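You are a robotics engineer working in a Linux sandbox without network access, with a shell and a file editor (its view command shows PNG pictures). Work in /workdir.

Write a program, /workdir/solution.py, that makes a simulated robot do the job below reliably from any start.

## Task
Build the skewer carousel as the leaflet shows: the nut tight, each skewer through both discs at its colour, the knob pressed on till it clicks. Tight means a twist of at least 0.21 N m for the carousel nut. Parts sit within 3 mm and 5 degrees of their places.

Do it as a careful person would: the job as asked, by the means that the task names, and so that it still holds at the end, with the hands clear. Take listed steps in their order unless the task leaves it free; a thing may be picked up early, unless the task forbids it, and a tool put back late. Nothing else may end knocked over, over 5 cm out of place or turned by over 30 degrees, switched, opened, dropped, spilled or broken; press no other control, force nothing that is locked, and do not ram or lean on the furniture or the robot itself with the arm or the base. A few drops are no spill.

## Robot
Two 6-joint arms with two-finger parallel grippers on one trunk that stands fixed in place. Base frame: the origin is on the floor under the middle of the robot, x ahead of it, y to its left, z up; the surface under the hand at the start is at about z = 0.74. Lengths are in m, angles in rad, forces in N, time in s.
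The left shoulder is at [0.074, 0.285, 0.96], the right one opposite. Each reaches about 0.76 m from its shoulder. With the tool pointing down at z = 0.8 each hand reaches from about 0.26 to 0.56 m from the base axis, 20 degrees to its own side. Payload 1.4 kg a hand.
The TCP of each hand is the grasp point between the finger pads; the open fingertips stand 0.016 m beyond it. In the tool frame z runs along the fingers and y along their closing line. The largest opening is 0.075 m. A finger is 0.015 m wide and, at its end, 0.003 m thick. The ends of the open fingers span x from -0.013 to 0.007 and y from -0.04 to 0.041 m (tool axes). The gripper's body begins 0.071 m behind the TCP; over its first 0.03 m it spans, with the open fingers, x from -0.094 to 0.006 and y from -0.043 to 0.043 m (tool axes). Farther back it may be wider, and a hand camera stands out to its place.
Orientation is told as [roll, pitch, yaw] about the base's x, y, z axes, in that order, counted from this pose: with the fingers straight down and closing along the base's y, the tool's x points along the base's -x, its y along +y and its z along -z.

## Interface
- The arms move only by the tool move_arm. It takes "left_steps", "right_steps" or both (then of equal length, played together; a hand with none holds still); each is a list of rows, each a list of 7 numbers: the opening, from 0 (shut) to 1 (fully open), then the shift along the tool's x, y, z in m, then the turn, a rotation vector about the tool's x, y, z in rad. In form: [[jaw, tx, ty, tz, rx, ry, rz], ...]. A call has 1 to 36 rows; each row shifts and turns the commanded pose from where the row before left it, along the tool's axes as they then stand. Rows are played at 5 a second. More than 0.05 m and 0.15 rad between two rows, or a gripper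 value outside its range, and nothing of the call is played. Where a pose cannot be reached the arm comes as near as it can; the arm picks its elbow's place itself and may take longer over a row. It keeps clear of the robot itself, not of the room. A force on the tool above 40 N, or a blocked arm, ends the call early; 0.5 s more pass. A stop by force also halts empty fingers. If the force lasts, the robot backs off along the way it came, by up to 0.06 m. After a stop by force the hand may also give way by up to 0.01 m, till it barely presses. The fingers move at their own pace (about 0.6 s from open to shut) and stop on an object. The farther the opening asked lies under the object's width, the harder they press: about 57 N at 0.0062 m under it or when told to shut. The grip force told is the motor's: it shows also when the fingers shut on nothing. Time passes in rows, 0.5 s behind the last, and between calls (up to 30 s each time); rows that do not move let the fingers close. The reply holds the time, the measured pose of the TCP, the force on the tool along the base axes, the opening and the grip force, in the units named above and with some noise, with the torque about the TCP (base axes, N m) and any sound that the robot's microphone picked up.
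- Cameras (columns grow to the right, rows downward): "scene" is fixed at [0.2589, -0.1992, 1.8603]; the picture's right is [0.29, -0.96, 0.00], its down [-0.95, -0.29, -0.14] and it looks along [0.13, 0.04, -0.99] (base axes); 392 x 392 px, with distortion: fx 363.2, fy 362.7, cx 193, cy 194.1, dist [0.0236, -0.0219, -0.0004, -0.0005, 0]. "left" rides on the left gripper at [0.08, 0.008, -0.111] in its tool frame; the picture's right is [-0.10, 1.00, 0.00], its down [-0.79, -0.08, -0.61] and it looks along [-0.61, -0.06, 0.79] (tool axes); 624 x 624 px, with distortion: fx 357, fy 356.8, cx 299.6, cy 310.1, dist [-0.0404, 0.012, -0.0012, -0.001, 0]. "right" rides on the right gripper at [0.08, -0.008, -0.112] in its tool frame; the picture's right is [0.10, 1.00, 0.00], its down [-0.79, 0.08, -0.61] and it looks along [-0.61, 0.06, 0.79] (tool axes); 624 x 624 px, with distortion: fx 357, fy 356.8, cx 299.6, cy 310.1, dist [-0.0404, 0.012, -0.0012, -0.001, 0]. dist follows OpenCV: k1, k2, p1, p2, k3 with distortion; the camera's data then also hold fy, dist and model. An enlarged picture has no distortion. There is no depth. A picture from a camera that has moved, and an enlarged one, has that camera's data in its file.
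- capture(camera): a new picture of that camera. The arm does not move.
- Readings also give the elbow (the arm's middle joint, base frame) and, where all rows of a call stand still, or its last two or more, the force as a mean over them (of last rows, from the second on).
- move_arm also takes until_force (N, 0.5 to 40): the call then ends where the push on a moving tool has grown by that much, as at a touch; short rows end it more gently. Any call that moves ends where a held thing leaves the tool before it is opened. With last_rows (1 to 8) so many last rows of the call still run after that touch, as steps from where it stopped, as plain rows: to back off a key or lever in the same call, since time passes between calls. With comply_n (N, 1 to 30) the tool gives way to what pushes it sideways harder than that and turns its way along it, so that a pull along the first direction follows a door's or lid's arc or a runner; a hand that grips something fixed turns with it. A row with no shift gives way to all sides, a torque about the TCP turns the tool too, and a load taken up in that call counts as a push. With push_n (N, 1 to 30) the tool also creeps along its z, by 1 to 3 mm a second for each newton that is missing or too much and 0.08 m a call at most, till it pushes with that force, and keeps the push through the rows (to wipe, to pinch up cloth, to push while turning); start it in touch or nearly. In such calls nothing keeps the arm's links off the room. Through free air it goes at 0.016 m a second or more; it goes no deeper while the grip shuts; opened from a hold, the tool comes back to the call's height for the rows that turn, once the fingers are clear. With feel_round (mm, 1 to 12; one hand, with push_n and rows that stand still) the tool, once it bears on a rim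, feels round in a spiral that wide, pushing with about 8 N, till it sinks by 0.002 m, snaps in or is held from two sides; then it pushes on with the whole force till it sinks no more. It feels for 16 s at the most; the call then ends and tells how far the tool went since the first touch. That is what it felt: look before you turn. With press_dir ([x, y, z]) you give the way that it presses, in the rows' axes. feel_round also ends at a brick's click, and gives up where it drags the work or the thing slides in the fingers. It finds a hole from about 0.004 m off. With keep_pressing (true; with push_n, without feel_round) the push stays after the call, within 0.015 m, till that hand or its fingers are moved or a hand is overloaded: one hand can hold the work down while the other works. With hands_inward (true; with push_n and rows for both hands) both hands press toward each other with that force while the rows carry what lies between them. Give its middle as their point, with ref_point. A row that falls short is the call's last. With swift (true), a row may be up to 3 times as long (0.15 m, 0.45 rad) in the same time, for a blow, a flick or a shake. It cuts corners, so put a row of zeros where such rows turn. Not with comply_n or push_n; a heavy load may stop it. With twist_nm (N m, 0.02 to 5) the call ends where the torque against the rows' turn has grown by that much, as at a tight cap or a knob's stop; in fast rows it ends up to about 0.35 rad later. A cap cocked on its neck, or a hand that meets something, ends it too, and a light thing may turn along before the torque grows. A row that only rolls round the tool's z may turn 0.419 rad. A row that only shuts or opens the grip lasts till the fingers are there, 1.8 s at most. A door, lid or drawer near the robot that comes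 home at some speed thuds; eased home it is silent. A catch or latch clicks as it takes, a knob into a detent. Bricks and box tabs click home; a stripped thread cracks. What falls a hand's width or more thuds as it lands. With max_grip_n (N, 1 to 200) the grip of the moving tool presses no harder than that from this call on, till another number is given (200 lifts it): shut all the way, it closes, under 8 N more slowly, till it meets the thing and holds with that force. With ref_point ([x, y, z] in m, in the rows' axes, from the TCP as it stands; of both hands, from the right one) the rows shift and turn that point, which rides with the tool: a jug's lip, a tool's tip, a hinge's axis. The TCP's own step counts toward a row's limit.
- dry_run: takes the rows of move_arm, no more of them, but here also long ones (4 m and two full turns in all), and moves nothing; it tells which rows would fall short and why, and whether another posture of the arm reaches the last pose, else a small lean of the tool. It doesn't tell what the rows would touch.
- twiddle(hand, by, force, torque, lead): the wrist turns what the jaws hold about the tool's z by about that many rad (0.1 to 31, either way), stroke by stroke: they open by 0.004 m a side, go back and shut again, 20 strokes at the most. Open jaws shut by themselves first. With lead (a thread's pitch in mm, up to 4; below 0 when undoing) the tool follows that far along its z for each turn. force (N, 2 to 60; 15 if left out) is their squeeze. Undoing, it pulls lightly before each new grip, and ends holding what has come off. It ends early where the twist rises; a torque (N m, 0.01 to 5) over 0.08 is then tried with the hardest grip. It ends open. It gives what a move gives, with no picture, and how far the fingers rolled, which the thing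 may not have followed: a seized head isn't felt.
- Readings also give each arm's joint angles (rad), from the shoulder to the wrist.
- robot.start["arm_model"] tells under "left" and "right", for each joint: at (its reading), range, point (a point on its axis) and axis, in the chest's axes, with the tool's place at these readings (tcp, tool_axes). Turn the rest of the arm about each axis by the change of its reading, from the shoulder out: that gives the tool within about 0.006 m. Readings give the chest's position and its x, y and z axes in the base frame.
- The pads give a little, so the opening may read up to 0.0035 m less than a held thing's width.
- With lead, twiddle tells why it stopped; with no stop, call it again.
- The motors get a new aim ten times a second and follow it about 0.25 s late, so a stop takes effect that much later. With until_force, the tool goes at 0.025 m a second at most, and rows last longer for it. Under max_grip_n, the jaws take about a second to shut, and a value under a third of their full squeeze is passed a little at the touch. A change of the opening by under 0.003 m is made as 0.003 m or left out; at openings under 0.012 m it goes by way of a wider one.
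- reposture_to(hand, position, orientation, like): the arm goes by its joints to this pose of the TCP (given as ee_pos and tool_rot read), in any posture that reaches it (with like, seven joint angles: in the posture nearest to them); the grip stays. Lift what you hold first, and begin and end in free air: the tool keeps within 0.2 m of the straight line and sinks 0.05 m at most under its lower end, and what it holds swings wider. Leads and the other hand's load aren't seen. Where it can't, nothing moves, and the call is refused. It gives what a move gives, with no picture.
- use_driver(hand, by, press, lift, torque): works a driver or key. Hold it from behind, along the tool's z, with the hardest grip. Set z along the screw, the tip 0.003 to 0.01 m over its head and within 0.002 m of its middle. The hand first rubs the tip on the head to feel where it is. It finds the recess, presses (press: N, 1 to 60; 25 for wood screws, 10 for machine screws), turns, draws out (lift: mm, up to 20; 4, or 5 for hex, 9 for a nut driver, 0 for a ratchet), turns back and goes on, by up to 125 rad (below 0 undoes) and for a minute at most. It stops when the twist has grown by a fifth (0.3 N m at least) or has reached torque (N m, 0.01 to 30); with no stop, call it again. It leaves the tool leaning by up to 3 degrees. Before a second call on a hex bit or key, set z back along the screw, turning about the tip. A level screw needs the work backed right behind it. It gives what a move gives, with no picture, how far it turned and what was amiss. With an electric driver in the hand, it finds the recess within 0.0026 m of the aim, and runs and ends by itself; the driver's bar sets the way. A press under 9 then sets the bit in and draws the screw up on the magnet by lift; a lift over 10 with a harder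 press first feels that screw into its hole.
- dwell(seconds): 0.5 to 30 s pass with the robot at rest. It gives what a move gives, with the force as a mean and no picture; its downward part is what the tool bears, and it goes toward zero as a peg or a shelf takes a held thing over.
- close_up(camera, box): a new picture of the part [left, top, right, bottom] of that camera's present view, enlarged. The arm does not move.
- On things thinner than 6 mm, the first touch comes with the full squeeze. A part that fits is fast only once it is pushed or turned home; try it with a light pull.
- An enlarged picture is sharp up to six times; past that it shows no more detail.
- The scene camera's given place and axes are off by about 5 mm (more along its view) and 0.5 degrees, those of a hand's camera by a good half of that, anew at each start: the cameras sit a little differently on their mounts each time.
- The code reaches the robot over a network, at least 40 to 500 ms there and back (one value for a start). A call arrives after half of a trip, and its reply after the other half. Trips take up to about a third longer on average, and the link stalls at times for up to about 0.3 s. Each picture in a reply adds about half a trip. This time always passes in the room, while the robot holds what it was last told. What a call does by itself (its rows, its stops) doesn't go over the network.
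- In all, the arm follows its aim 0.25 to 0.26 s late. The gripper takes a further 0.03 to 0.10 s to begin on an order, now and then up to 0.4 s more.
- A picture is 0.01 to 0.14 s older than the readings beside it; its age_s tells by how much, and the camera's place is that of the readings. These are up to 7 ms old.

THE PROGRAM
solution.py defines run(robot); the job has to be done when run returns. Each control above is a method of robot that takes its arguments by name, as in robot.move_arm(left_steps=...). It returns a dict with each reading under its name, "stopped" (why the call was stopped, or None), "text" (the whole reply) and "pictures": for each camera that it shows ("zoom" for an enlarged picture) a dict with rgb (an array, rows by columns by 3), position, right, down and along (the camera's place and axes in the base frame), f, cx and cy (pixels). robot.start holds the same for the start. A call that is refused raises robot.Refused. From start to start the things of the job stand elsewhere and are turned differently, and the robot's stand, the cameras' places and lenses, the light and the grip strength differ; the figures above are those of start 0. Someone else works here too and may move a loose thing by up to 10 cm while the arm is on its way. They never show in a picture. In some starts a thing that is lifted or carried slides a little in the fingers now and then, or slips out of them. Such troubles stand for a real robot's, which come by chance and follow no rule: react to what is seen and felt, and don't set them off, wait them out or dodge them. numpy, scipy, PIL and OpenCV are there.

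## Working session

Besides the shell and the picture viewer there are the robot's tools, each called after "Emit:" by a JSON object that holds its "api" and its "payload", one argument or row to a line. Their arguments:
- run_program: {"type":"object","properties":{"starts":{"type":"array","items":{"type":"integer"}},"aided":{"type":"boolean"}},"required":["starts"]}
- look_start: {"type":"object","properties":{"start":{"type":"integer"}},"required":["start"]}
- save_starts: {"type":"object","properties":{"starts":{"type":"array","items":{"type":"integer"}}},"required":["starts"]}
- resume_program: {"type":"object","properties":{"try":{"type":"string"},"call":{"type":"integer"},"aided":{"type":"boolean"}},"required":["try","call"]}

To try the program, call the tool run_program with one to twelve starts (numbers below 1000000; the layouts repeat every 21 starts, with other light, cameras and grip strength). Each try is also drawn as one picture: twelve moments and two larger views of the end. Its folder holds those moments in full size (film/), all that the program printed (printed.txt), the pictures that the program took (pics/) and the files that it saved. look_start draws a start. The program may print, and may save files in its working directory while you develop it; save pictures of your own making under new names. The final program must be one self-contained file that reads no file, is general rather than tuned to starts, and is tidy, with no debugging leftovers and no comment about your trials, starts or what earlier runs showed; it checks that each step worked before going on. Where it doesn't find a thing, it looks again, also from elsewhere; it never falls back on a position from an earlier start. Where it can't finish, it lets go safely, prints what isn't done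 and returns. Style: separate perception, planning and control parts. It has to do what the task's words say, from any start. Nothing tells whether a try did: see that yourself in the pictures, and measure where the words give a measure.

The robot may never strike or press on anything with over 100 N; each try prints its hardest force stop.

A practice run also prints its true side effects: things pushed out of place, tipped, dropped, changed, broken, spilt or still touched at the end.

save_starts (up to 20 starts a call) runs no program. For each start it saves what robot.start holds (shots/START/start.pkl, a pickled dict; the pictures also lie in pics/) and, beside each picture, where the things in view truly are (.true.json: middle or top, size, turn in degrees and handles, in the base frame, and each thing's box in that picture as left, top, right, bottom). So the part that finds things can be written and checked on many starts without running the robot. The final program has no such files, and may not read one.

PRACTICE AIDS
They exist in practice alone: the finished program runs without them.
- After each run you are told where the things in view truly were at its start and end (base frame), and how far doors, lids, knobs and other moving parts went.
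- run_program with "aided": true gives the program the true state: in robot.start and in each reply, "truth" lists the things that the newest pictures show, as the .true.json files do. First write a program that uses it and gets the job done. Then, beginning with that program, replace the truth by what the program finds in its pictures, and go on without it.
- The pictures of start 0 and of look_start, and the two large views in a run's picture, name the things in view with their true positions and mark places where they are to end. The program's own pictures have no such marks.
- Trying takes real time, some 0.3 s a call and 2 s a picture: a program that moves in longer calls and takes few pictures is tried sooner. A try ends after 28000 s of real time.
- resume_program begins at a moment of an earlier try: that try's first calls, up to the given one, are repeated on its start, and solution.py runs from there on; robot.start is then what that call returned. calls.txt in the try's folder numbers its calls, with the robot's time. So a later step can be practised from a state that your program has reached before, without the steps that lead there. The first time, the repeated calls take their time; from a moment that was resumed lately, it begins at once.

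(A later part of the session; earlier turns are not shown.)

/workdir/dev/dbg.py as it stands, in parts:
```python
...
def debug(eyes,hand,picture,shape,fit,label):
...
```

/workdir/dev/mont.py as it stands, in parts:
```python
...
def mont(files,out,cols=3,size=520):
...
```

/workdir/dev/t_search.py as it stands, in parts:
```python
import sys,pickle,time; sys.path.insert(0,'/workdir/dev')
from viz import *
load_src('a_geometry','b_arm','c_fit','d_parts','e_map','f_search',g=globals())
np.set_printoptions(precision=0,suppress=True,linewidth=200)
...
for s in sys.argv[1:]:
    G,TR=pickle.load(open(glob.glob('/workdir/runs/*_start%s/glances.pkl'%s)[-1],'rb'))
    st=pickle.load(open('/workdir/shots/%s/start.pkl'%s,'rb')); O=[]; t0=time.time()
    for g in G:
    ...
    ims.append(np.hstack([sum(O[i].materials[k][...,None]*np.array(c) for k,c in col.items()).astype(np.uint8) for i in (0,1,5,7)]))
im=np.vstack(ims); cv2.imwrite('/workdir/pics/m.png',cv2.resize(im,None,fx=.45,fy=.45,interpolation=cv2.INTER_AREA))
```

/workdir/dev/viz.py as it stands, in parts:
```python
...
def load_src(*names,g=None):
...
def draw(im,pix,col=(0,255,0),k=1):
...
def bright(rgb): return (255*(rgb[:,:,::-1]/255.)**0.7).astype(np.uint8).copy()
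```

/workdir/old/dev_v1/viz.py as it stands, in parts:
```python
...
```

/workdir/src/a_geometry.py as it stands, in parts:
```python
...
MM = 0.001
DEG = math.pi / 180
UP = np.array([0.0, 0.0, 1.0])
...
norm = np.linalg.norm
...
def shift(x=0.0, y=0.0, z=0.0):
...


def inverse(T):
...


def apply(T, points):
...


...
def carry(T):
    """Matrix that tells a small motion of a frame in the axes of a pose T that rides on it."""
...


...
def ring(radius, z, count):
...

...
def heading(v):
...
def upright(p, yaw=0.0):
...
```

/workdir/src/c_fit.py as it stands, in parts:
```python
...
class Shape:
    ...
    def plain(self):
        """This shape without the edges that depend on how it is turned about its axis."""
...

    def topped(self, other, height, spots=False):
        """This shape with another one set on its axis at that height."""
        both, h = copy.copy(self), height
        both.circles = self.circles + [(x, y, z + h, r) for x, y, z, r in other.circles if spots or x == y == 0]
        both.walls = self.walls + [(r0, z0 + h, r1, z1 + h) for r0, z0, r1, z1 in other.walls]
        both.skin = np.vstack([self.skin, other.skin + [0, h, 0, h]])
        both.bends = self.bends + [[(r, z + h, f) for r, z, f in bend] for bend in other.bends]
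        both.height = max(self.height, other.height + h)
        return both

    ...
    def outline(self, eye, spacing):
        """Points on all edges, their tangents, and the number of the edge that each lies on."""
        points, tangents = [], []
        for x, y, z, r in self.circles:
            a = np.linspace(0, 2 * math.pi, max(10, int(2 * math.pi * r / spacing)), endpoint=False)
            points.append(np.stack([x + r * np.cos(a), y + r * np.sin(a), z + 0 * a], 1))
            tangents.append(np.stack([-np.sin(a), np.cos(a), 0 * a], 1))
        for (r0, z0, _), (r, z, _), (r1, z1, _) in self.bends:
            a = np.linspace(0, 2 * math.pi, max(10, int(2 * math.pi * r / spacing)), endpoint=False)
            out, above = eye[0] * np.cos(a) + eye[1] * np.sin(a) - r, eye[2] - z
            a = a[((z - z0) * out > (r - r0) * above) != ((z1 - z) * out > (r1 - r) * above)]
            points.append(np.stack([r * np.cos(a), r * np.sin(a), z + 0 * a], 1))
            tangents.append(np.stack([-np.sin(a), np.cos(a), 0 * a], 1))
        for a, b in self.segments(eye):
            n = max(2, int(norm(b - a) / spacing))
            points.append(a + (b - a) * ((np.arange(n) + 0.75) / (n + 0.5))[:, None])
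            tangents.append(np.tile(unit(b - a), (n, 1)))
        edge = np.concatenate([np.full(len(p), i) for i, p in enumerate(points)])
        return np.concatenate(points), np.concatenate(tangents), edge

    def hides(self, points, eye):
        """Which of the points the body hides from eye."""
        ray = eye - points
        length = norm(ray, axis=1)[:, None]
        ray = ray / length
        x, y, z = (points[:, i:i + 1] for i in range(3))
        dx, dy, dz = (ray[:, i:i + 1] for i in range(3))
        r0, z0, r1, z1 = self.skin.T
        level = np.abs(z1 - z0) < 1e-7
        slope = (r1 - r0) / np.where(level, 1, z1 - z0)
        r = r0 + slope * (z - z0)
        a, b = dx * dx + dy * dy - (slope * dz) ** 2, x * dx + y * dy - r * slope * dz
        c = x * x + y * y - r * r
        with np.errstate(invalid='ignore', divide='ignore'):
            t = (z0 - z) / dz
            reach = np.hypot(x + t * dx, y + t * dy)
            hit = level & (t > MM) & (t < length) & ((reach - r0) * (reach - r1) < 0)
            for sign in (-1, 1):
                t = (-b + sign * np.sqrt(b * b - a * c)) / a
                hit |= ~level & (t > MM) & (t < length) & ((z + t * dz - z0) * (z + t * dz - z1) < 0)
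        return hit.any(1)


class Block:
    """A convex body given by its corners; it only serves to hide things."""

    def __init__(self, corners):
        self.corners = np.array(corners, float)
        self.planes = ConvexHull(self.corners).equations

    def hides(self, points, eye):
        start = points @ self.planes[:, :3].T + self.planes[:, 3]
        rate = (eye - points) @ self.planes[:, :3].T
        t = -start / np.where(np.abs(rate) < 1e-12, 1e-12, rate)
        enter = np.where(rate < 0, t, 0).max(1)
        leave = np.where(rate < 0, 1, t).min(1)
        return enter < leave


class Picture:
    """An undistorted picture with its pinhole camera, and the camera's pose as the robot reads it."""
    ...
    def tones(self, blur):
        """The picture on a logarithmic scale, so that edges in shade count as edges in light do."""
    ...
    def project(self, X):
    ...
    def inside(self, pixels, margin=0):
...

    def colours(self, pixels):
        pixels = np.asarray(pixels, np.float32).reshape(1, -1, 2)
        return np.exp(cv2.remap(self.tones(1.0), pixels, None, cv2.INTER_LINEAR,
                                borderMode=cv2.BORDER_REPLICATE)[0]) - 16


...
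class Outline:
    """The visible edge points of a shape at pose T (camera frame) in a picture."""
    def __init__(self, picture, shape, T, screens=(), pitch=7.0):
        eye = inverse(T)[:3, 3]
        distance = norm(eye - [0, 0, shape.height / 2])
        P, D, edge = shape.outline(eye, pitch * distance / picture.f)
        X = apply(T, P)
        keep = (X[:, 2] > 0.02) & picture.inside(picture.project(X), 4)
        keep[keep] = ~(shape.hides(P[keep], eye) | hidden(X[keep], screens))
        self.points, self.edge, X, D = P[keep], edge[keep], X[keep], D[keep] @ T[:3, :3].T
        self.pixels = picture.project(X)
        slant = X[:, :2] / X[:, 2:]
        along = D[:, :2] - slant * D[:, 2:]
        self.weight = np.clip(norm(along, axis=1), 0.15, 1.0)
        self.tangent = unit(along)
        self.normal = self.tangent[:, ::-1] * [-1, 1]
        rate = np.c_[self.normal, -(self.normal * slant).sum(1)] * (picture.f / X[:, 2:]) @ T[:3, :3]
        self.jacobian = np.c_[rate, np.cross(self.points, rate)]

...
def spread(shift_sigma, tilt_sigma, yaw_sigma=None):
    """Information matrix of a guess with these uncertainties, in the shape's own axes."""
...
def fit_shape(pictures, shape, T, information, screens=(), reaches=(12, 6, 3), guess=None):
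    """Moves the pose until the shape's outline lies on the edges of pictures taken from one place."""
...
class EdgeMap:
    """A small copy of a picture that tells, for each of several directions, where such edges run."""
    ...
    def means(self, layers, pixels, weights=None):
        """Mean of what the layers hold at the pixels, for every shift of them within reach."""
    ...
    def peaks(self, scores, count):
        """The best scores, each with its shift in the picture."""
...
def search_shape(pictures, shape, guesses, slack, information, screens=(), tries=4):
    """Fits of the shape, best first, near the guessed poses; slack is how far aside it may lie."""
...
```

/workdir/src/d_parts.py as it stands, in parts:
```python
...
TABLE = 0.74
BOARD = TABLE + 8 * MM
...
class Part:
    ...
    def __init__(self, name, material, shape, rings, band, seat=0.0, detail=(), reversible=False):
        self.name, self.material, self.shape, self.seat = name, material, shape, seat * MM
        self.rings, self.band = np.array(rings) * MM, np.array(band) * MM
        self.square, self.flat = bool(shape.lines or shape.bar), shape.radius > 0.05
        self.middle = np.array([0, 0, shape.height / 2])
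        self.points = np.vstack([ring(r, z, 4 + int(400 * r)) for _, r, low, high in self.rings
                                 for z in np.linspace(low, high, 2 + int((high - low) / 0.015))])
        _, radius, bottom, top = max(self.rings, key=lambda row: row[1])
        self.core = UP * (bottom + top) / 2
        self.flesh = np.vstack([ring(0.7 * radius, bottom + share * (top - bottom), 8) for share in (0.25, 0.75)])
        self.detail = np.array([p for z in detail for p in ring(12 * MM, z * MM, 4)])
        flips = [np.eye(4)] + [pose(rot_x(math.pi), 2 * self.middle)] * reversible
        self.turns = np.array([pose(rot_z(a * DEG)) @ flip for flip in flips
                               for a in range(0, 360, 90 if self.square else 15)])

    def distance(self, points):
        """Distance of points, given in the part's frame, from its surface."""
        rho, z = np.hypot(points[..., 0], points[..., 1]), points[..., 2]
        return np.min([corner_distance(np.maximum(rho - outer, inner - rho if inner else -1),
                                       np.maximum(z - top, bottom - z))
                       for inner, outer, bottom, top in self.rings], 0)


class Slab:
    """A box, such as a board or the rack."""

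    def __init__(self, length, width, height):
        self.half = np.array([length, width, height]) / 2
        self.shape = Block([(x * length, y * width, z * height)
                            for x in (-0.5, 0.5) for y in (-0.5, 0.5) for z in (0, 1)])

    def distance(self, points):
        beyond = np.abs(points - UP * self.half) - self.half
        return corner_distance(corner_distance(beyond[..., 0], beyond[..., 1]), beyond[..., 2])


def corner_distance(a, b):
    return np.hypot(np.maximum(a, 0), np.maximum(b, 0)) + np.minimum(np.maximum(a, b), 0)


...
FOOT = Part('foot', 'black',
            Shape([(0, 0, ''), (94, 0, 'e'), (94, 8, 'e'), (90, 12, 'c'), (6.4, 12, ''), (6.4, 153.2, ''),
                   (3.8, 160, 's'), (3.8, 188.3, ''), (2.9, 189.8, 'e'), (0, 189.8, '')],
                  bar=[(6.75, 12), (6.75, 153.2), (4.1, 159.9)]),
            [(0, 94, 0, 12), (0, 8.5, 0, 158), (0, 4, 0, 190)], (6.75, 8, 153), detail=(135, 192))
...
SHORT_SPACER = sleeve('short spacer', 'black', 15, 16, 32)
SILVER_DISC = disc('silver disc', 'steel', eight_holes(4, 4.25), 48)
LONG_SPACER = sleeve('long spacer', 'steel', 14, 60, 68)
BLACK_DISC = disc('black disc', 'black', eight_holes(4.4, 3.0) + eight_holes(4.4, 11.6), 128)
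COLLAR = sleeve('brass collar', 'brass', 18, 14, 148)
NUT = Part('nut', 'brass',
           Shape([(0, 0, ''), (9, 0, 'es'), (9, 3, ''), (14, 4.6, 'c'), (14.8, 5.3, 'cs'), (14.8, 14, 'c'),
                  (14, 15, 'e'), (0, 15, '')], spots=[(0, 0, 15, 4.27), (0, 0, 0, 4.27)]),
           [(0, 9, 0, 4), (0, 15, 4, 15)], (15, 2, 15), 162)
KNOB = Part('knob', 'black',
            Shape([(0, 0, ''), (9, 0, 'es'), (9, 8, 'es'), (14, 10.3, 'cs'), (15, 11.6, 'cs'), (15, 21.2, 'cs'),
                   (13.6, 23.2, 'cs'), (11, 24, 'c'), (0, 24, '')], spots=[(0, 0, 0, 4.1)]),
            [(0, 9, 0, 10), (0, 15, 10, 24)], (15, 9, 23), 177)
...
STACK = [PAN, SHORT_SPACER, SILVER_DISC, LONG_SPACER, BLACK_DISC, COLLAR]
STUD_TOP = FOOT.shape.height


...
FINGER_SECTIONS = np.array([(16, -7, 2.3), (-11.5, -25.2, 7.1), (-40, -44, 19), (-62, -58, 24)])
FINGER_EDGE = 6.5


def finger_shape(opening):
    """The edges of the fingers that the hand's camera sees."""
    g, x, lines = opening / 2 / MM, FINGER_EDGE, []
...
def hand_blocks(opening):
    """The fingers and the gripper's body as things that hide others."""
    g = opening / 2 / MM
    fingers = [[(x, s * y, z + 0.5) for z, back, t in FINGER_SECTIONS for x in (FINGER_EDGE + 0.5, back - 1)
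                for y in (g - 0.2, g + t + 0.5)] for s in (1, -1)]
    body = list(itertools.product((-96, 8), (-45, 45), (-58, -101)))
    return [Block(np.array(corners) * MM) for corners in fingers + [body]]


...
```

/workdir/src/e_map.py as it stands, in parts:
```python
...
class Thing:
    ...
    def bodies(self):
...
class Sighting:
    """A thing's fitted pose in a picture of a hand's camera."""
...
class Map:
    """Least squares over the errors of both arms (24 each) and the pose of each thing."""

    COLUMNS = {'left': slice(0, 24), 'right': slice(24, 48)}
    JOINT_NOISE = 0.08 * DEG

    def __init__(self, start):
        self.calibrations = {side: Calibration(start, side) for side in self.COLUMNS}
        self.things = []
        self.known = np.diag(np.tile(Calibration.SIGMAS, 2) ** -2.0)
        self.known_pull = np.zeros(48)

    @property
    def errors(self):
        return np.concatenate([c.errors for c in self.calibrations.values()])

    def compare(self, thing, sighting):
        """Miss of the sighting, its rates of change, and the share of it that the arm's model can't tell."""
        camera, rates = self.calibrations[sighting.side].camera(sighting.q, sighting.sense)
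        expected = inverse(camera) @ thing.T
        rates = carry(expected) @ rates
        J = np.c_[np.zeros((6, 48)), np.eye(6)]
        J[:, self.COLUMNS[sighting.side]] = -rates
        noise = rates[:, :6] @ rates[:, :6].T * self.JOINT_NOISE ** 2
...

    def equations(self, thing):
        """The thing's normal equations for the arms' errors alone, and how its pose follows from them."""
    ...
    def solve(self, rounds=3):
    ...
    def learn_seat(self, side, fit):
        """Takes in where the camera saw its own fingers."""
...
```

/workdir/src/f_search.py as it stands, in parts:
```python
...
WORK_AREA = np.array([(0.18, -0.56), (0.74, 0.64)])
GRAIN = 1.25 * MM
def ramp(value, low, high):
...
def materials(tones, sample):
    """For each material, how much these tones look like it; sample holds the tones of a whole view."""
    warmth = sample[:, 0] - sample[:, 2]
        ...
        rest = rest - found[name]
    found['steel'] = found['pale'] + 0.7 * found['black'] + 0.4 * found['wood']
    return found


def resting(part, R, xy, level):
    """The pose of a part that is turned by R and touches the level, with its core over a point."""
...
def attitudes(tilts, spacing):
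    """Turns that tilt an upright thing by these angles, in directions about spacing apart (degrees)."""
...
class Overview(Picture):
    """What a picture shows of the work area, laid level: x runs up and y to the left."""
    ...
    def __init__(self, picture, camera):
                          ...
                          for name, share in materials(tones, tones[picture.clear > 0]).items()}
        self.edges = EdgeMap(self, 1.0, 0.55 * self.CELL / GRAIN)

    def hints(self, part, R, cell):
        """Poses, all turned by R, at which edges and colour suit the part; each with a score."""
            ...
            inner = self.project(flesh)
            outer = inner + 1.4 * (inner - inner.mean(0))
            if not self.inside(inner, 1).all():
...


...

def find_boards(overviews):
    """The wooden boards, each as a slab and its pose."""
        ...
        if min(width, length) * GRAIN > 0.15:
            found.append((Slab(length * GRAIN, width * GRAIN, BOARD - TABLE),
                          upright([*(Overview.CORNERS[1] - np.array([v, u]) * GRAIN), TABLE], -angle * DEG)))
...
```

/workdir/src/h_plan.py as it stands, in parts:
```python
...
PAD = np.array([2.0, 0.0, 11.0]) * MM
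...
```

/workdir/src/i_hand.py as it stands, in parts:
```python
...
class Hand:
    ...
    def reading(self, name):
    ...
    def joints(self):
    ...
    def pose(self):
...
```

```bash
cd /workdir; sed -i 's/ring(0.7 \* radius, bottom/ring(0.6 * radius, bottom/' src/d_parts.py; sed -i 's/outer = inner + 1.4 \* (inner/outer = inner + 1.6 * (inner/' src/f_search.py
cat > dev/t_long.py <<'E'
import sys,pickle,time; sys.path.insert(0,'/workdir/dev')
from viz import *; from mont import mont
load_src('a_geometry','b_arm','c_fit','d_parts','e_map','f_search',g=globals())
ims=[]
for s in sys.argv[1:]:
    G,TR=pickle.load(open(glob.glob('/workdir/runs/*_start%s/glances.pkl'%s)[-1],'rb'))
    st=pickle.load(open('/workdir/shots/%s/start.pkl'%s,'rb')); t=[t for t in TR if t['name']=='long spacer'][0]
    for g in G[:3]:
        p=Picture.__new__(Picture); p.__dict__.update(g); p.clear=np.ones((624,624),np.uint8)
        o=Overview(p,p.guess); u,v=np.int32(o.project(apply(inverse(o.camera),t['centre'])))
        H=[(sc,T) for sc,T in o.hints(LONG_SPACER,np.eye(3),0.03) if norm((apply(T,LONG_SPACER.core)-t['centre'])[:2])<0.05]
        im=bright(o.rgb); e=(np.clip(np.max(o.edges.layers,0)[o.edges.reach:,o.edges.reach:][:im.shape[0],:im.shape[1],None],0,1)*255).astype(np.uint8).repeat(3,2)
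        cut=lambda a:cv2.resize(cv2.getRectSubPix(a,(100,100),(float(u),float(v))),(300,300))
        a,b=cut(im),cut(e)
        if H:
            sc,T=max(H,key=lambda h:h[0]); draw(b,(Outline(o,LONG_SPACER.shape.plain(),inverse(o.camera)@T,pitch=3.5).pixels-(u-49.5,v-49.5)),k=3); cv2.putText(b,'%.2f'%sc,(5,25),0,.8,(0,255,255),2)
        ims+=[a,b]
mont(ims,'/workdir/pics/m.png',6,280)
E
python3 dev/t_long.py 2 11 18
```

```text
(no output)
```

View /workdir/pics/m.png

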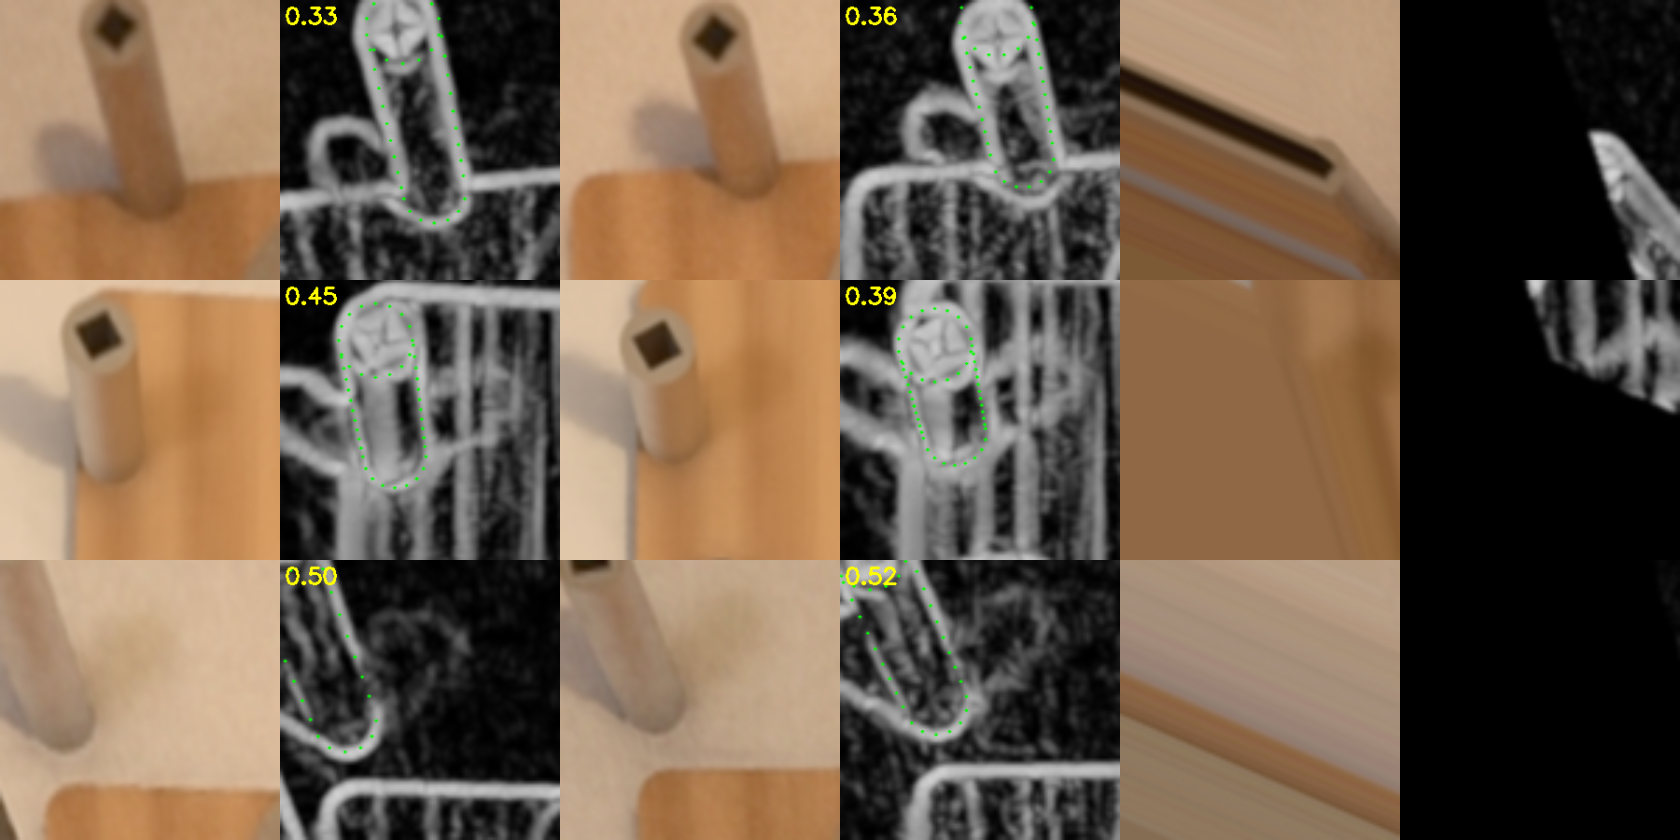

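```bash
cd /workdir; python3 - <<'E'
p='/workdir/src/c_fit.py'; s=open(p).read()
s=s.replace('''    def topped(self''','''    def marks(self):
        """Only the edges that show how this shape is turned about its axis."""
        marks = copy.copy(self)
        marks.circles, marks.walls, marks.bends = [c for c in self.circles if c[0] or c[1]], [], []
        return marks

    def topped(self''')
s=s.replace('''        points, tangents = [], []
        for x, y, z, r in self.circles:''','''        points, tangents = [np.zeros((0, 3))], [np.zeros((0, 3))]
        for x, y, z, r in self.circles:''')
s=s.replace('''        """Points on all edges, their tangents, and the number of the edge that each lies on."""''','''        """Points on all edges, and their tangents."""''')
s=s.replace('''        edge = np.concatenate([np.full(len(p), i) for i, p in enumerate(points)])
        return np.concatenate(points), np.concatenate(tangents), edge
''','''        return np.concatenate(points), np.concatenate(tangents)
''')
s=s.replace("P, D, edge = shape.outline","P, D = shape.outline").replace("self.points, self.edge, X, D = P[keep], edge[keep], X[keep]","self.points, X, D = P[keep], X[keep]")
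s=s.replace('''    """A convex body given by its corners; it only serves to hide things."""''','''    """A convex body given by its corners."""''')
s=s.replace('''    def hides(self, points, eye):
        start = points''','''    def distance(self, points):
        return (points @ self.planes[:, :3].T + self.planes[:, 3]).max(-1)

    def hides(self, points, eye):
        start = points''')
s=s.replace("self.planes = ConvexHull(self.corners).equations","self.planes = np.unique(ConvexHull(self.corners).equations.round(7), axis=0)")
s=s.replace('''    def colours(self, pixels):
        pixels = np.asarray(pixels, np.float32).reshape(1, -1, 2)
        return np.exp(cv2.remap(self.tones(1.0), pixels, None, cv2.INTER_LINEAR,
                                borderMode=cv2.BORDER_REPLICATE)[0]) - 16
''','''    def tones_at(self, X):
        pixels = np.float32(self.project(X)).reshape(1, -1, 2)
        return cv2.remap(self.tones(2.0), pixels, None, cv2.INTER_LINEAR, borderMode=cv2.BORDER_REPLICATE)[0]
''')
open(p,'w').write(s)

p='/workdir/src/d_parts.py'; s=open(p).read()
a=s.index("class Slab:"); b=s.index("def corner_distance")
s=s[:a]+'''def box(xs, ys, zs):
    return Block(list(itertools.product(xs, ys, zs)))


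def slab(length, width, height):
    return box((-length / 2, length / 2), (-width / 2, width / 2), (0, height))


'''+s[b:]
s=s.replace('''STUD_TOP = FOOT.shape.height
''','''LOOK_ALIKES = [(SHORT_SPACER, KNOB), (COLLAR, NUT)]
STUD_TOP = FOOT.shape.height
RACK_WIDTH, RACK_HEIGHT, RACK_END = 44 * MM, 42 * MM, 32 * MM
''')
s=s.replace('''    body = list(itertools.product((-96, 8), (-45, 45), (-58, -101)))
    return [Block(np.array(corners) * MM) for corners in fingers + [body]]
''','''    return [Block(np.array(corners) * MM) for corners in fingers] + [GRIPPER_BODY]
''')
s=s.replace('''FINGER_EDGE = 6.5
''','''FINGER_EDGE = 6.5
GRIPPER_BODY = box((-0.096, 0.008), (-0.045, 0.045), (-0.058, -0.101))
WRIST_AND_CAMERA = [box((-0.08, -0.008), (-0.036, 0.036), (-0.1, -0.2)),
                    box((-0.01, 0.106), (-0.026, 0.026), (-0.103, -0.14))]
''')
s=s.replace('''    """The fingers and the gripper's body as things that hide others."""''','''    """The fingers and the gripper's body as solids."""''')
open(p,'w').write(s)

p='/workdir/src/f_search.py'; s=open(p).read()
s=s.replace("found['steel'] = found['pale'] + 0.7 * found['black'] + 0.4 * found['wood']","found['steel'] = found['pale'] + 0.5 * found['black'] + 0.7 * found['wood']")
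a=s.index("    def hints("); b=s.index("def find_boards")
s=s[:a]+'''    def share(self, material, X):
        """How much of these points is of the material, for every shift of them within reach."""
        pixels = self.project(X)
        return self.edges.means(itertools.repeat(self.layers[material]), pixels[self.inside(pixels, 1)])

    def hints(self, part, R, cell, level):
        """Poses, all turned by R, at which edges and colour suit the part; each with a score."""
        shape, found = part.shape.plain(), []
        margin = int(0.55 * (self.CELL - cell) / GRAIN)
        window = np.pad(np.ones((2 * (self.edges.reach - margin) + 1,) * 2), margin)
        for xy in itertools.product(*(np.arange(low + cell / 2, high, cell) for low, high in WORK_AREA.T)):
            T = inverse(self.camera) @ resting(part, R, xy, level)
            flesh = apply(T, part.flesh)
            share = self.share(part.material, flesh) * window
            if share.max() < 0.5 or not self.inside(self.project(flesh)).all():
                continue
            scores = self.edges.scores(Outline(self, shape, T, pitch=3.5))
            if part.material != 'steel':
                scores += 0.4 * (share - self.share(part.material, flesh + 1.6 * (flesh - flesh.mean(0))))
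            elif not part.flat:
                hole, rim = (apply(T, ring(radius, shape.height, 8)) for radius in (3 * MM, 12 * MM))
                scores += 0.4 * (self.share('black', hole) - self.share('black', rim) if R[2, 2] > 0.9 else 0.5)
            found += [(score, self.camera @ shift(*step * flesh[:, 2].mean() / self.f) @ T)
                      for score, step in self.edges.peaks(scores * ramp(share, 0.3, 0.7), 3) if score > 0.25]
        return found


def likely_places(part, overviews, level):
    """Poses at which the part may be, first those that several views agree on."""
    choices = [(np.eye(3), Overview.CELL)]
    if part.shape.height > 3 * part.shape.radius:
        lying = attitudes([90], 15)[:12] if part is LONG_SPACER else attitudes([90], 60)
        choices = [(np.eye(3), 0.03)] + [(R, Overview.CELL) for R in lying]
    hints = [(score, k, T) for k, view in enumerate(overviews) for R, cell in choices
             for score, T in view.hints(part, R, cell, level)]
    if not hints:
        return []
    scores, views, poses = map(np.array, zip(*sorted(hints, key=lambda hint: -hint[0])[:1500]))
    cores = poses[:, :3, :3] @ part.core + poses[:, :3, 3]
    near = norm(cores[:, None] - cores, axis=2) < 10 * MM + 0.3 * part.shape.radius
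    support = sum((near * scores * (views == k)).max(1) ** 2 for k in set(views))
    places = []
    for k in np.argsort(-scores - 0.4 * np.sqrt(support)):
        if not near[k, places].any():
            places.append(k)
    return poses[places]


'''+s[b:]
s=s.replace('''        self.edges = EdgeMap(self, 1.0, 0.55 * self.CELL / GRAIN)
''','''        self.edges = EdgeMap(self, 1.0, 0.55 * self.CELL / GRAIN)
        self.layers = {name: self.edges.pad(share) for name, share in self.materials.items()}
''')
s=s.replace("found.append((Slab(","found.append((slab(")
s+='''

def rack_under(skewers):
    """The rack, as a slab and its pose, from the skewers that stand in it."""
    tips = np.array([thing.T[:2, 3] for thing in skewers])
    along = np.linalg.svd(tips - tips.mean(0))[2][0]
    reach = (tips - tips.mean(0)) @ along
    middle = tips.mean(0) + along * (reach.max() + reach.min()) / 2
    return slab(np.ptp(reach) + 2 * RACK_END, RACK_WIDTH, RACK_HEIGHT), upright([*middle, BOARD], heading(along))
'''
open(p,'w').write(s)

p='/workdir/src/e_map.py'; s=open(p).read()
s=s.replace('''    """Least squares over the errors of both arms (24 each) and the pose of each thing."""
''','''    """Least squares over the errors of both arms (24 each) and the pose of each thing.

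    fixtures: boards and rack, as (solid, pose). arms: the same for each arm as it now stands. floor: the
    height under which something may be that has not been found yet.
    """
''')
s=s.replace('''        self.things = []
        self.known''','''        self.things, self.fixtures, self.arms, self.floor = [], [], {}, TABLE
        self.known''')
s=s.replace('''    def compare(self, thing''','''    def bodies(self, skip=None):
        return self.fixtures + [body for thing in self.things if thing is not skip for body in thing.bodies()]

    def distance(self, points, skip=None):
        """Distance of points from the nearest thing or fixture."""
        distances = [body.distance(apply(inverse(T), points)) for body, T in self.bodies(skip)]
        return np.min(distances + [np.ones(np.shape(points)[:-1])], 0)

    def compare(self, thing''')
open(p,'w').write(s)
E
cat > src/g_eyes.py <<'E'


# ======================================================================================
# Perception: looking at things with the hands' cameras
# ======================================================================================

class Eyes:
    """Takes pictures and keeps the map up to date from them."""

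    SEEN = 0.42

    def __init__(self, robot, world):
        self.robot, self.world = robot, world

    def picture(self, hand, points=None, slack=0.0):
        """An enlarged picture of these points (base frame), or of the camera's whole view."""
        view = hand.calibration.view
        low, high = np.zeros(2), view.size
        if points is not None:
            X = apply(inverse(hand.camera), points)
            pixels = view.project(np.vstack([X + aside for aside in ring(slack, 0, 4)]))
            low, high = np.clip([pixels.min(0), pixels.max(0)], 0, view.size)
            width = np.clip((high - low).max() + 16, view.size[0] / 6, view.size.min())
            low = np.clip((low + high - width) / 2, 0, view.size - width)
            high = low + width
        reply = self.robot.close_up(camera=hand.side, box=[int(v) for v in (*low, *high)])
        picture = Picture(reply['pictures']['zoom'])
        picture.truth = reply.get('truth', [])  # DEBUG
        picture.side, picture.sense, picture.opening = hand.side, hand.sense, hand.reading('finger_gap')
        picture.q = hand.linkage.joints(picture.camera @ inverse(hand.calibration.mount))
        picture.load = [] if hand.load is None else [(hand.load.shape, hand.hold)]
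        return picture

    def glance(self, hand):
        """A picture of the camera's whole view, with the hand and its load masked."""
        picture = self.picture(hand)
        covers = [block.corners for block in hand_blocks(picture.opening)]
        covers += [] if hand.load is None else [apply(hand.hold, hand.load.points)]
        for corners in covers:
            pixels = picture.project(apply(inverse(hand.calibration.lens), corners)).clip(-3000, 3000)
            cv2.fillConvexPoly(picture.clear, cv2.convexHull(np.int32(pixels)), 0)
        picture.clear = cv2.erode(picture.clear, np.ones((17, 17)), borderType=cv2.BORDER_CONSTANT, borderValue=0)
        return picture

    def camera(self, picture):
        return self.world.calibrations[picture.side].camera(picture.q, picture.sense)[0]

    def screens(self, picture, shape, T, skip=None):
        """What may stand between the camera and a shape at pose T (camera frame)."""
        tool, back = inverse(self.world.calibrations[picture.side].lens), inverse(self.camera(picture))
        found = [(block, tool) for block in hand_blocks(picture.opening)]
        found += [(load, tool @ hold) for load, hold in picture.load if load is not shape]
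        sight = apply(T, UP * shape.height / 2)
        others = [arm for side, arm in self.world.arms.items() if side != picture.side]
        for body, P in sum(others, self.world.bodies(skip)):
            if isinstance(body, Block):
                found += [(body, back @ P)] * bool(apply(P, body.corners)[:, 2].max() > BOARD + 0.01)
                continue
            middle = apply(back @ P, body.middle)
            nearest = sight * np.clip(middle @ sight / (sight @ sight), 0, 1)
            if norm(middle - nearest) < sum(math.hypot(s.radius, s.height / 2) for s in (shape, body.shape)):
                found.append((body.shape, back @ P))
        return found

    def fits(self, pictures, shape, poses, slack, information, skip=None, tries=3):
        """Fits of a shape near these poses (base frame), best first."""
        guesses = inverse(self.camera(pictures[0])) @ np.array(poses)
        return search_shape(pictures, shape, guesses, slack, information,
                            self.screens(pictures[0], shape, guesses[0], skip), tries)

    def share(self, picture, material, X):
        """How much of these points (camera frame) has the material's hue."""
        sample = self.world.calibrations[picture.side].view.tones(1.0).reshape(-1, 3)[::7]
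        return materials(picture.tones_at(X), sample)[material].mean()

    def check_fingers(self, hand):
        """Finds where the camera sits from the hand's own fingers."""
        shape = finger_shape(hand.reading('finger_gap'))
        picture = self.picture(hand, apply(hand.pose, np.vstack(shape.lines)))
        fit = search_shape([picture], shape, [inverse(hand.calibration.lens)], 8 * MM, spread(4 * MM, 0.4 * DEG))[0]
        if fit.score > self.SEEN:
            self.world.learn_seat(hand.side, fit)
            self.world.solve()

    def note(self, thing, picture, fit):
        thing.sightings.append(Sighting(picture, fit, thing.shape))
        self.world.solve()

    def pictures_of(self, hand, part, T, slack, detail):
        pictures = [self.picture(hand, apply(T, part.points), slack)]
        return pictures + ([self.picture(hand, apply(T, part.detail), slack / 2)] if detail else [])

    def look(self, hand, thing, slack=6 * MM, detail=False):
        """Looks at a thing; tells whether it was seen where the map has it."""
        pictures = self.pictures_of(hand, thing.part, thing.T, slack, detail)
        fit = self.fits(pictures, thing.shape, [thing.T], slack, spread(10 * MM, 3 * DEG, 5 * DEG), thing, 2)[0]
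        debug(self, pictures, thing.shape, fit, 'look ' + thing.part.name)  # DEBUG
        if fit.score > self.SEEN:
            self.note(thing, pictures[0], fit)
        return fit.score > self.SEEN

    def look_at_load(self, hand, detail=False):
        """Finds how the held part sits in the fingers; tells whether it was seen."""
        part, back = hand.load, inverse(hand.calibration.lens)
        pictures = self.pictures_of(hand, part, hand.pose @ hand.hold, 4 * MM, detail)
        screens = self.screens(pictures[0], part.shape, back @ hand.hold)
        pad = inverse(hand.hold) @ pose(p=PAD)
        fit = fit_shape(pictures, part.shape, back @ hand.hold,
                        carry(pad).T @ np.diag([1.2 * MM, 0.5 * MM, 1.2 * MM, DEG, 3 * DEG, DEG]) ** 2 @ carry(pad),
                        screens)
        return fit
E
echo
```

```text
(no output)
```

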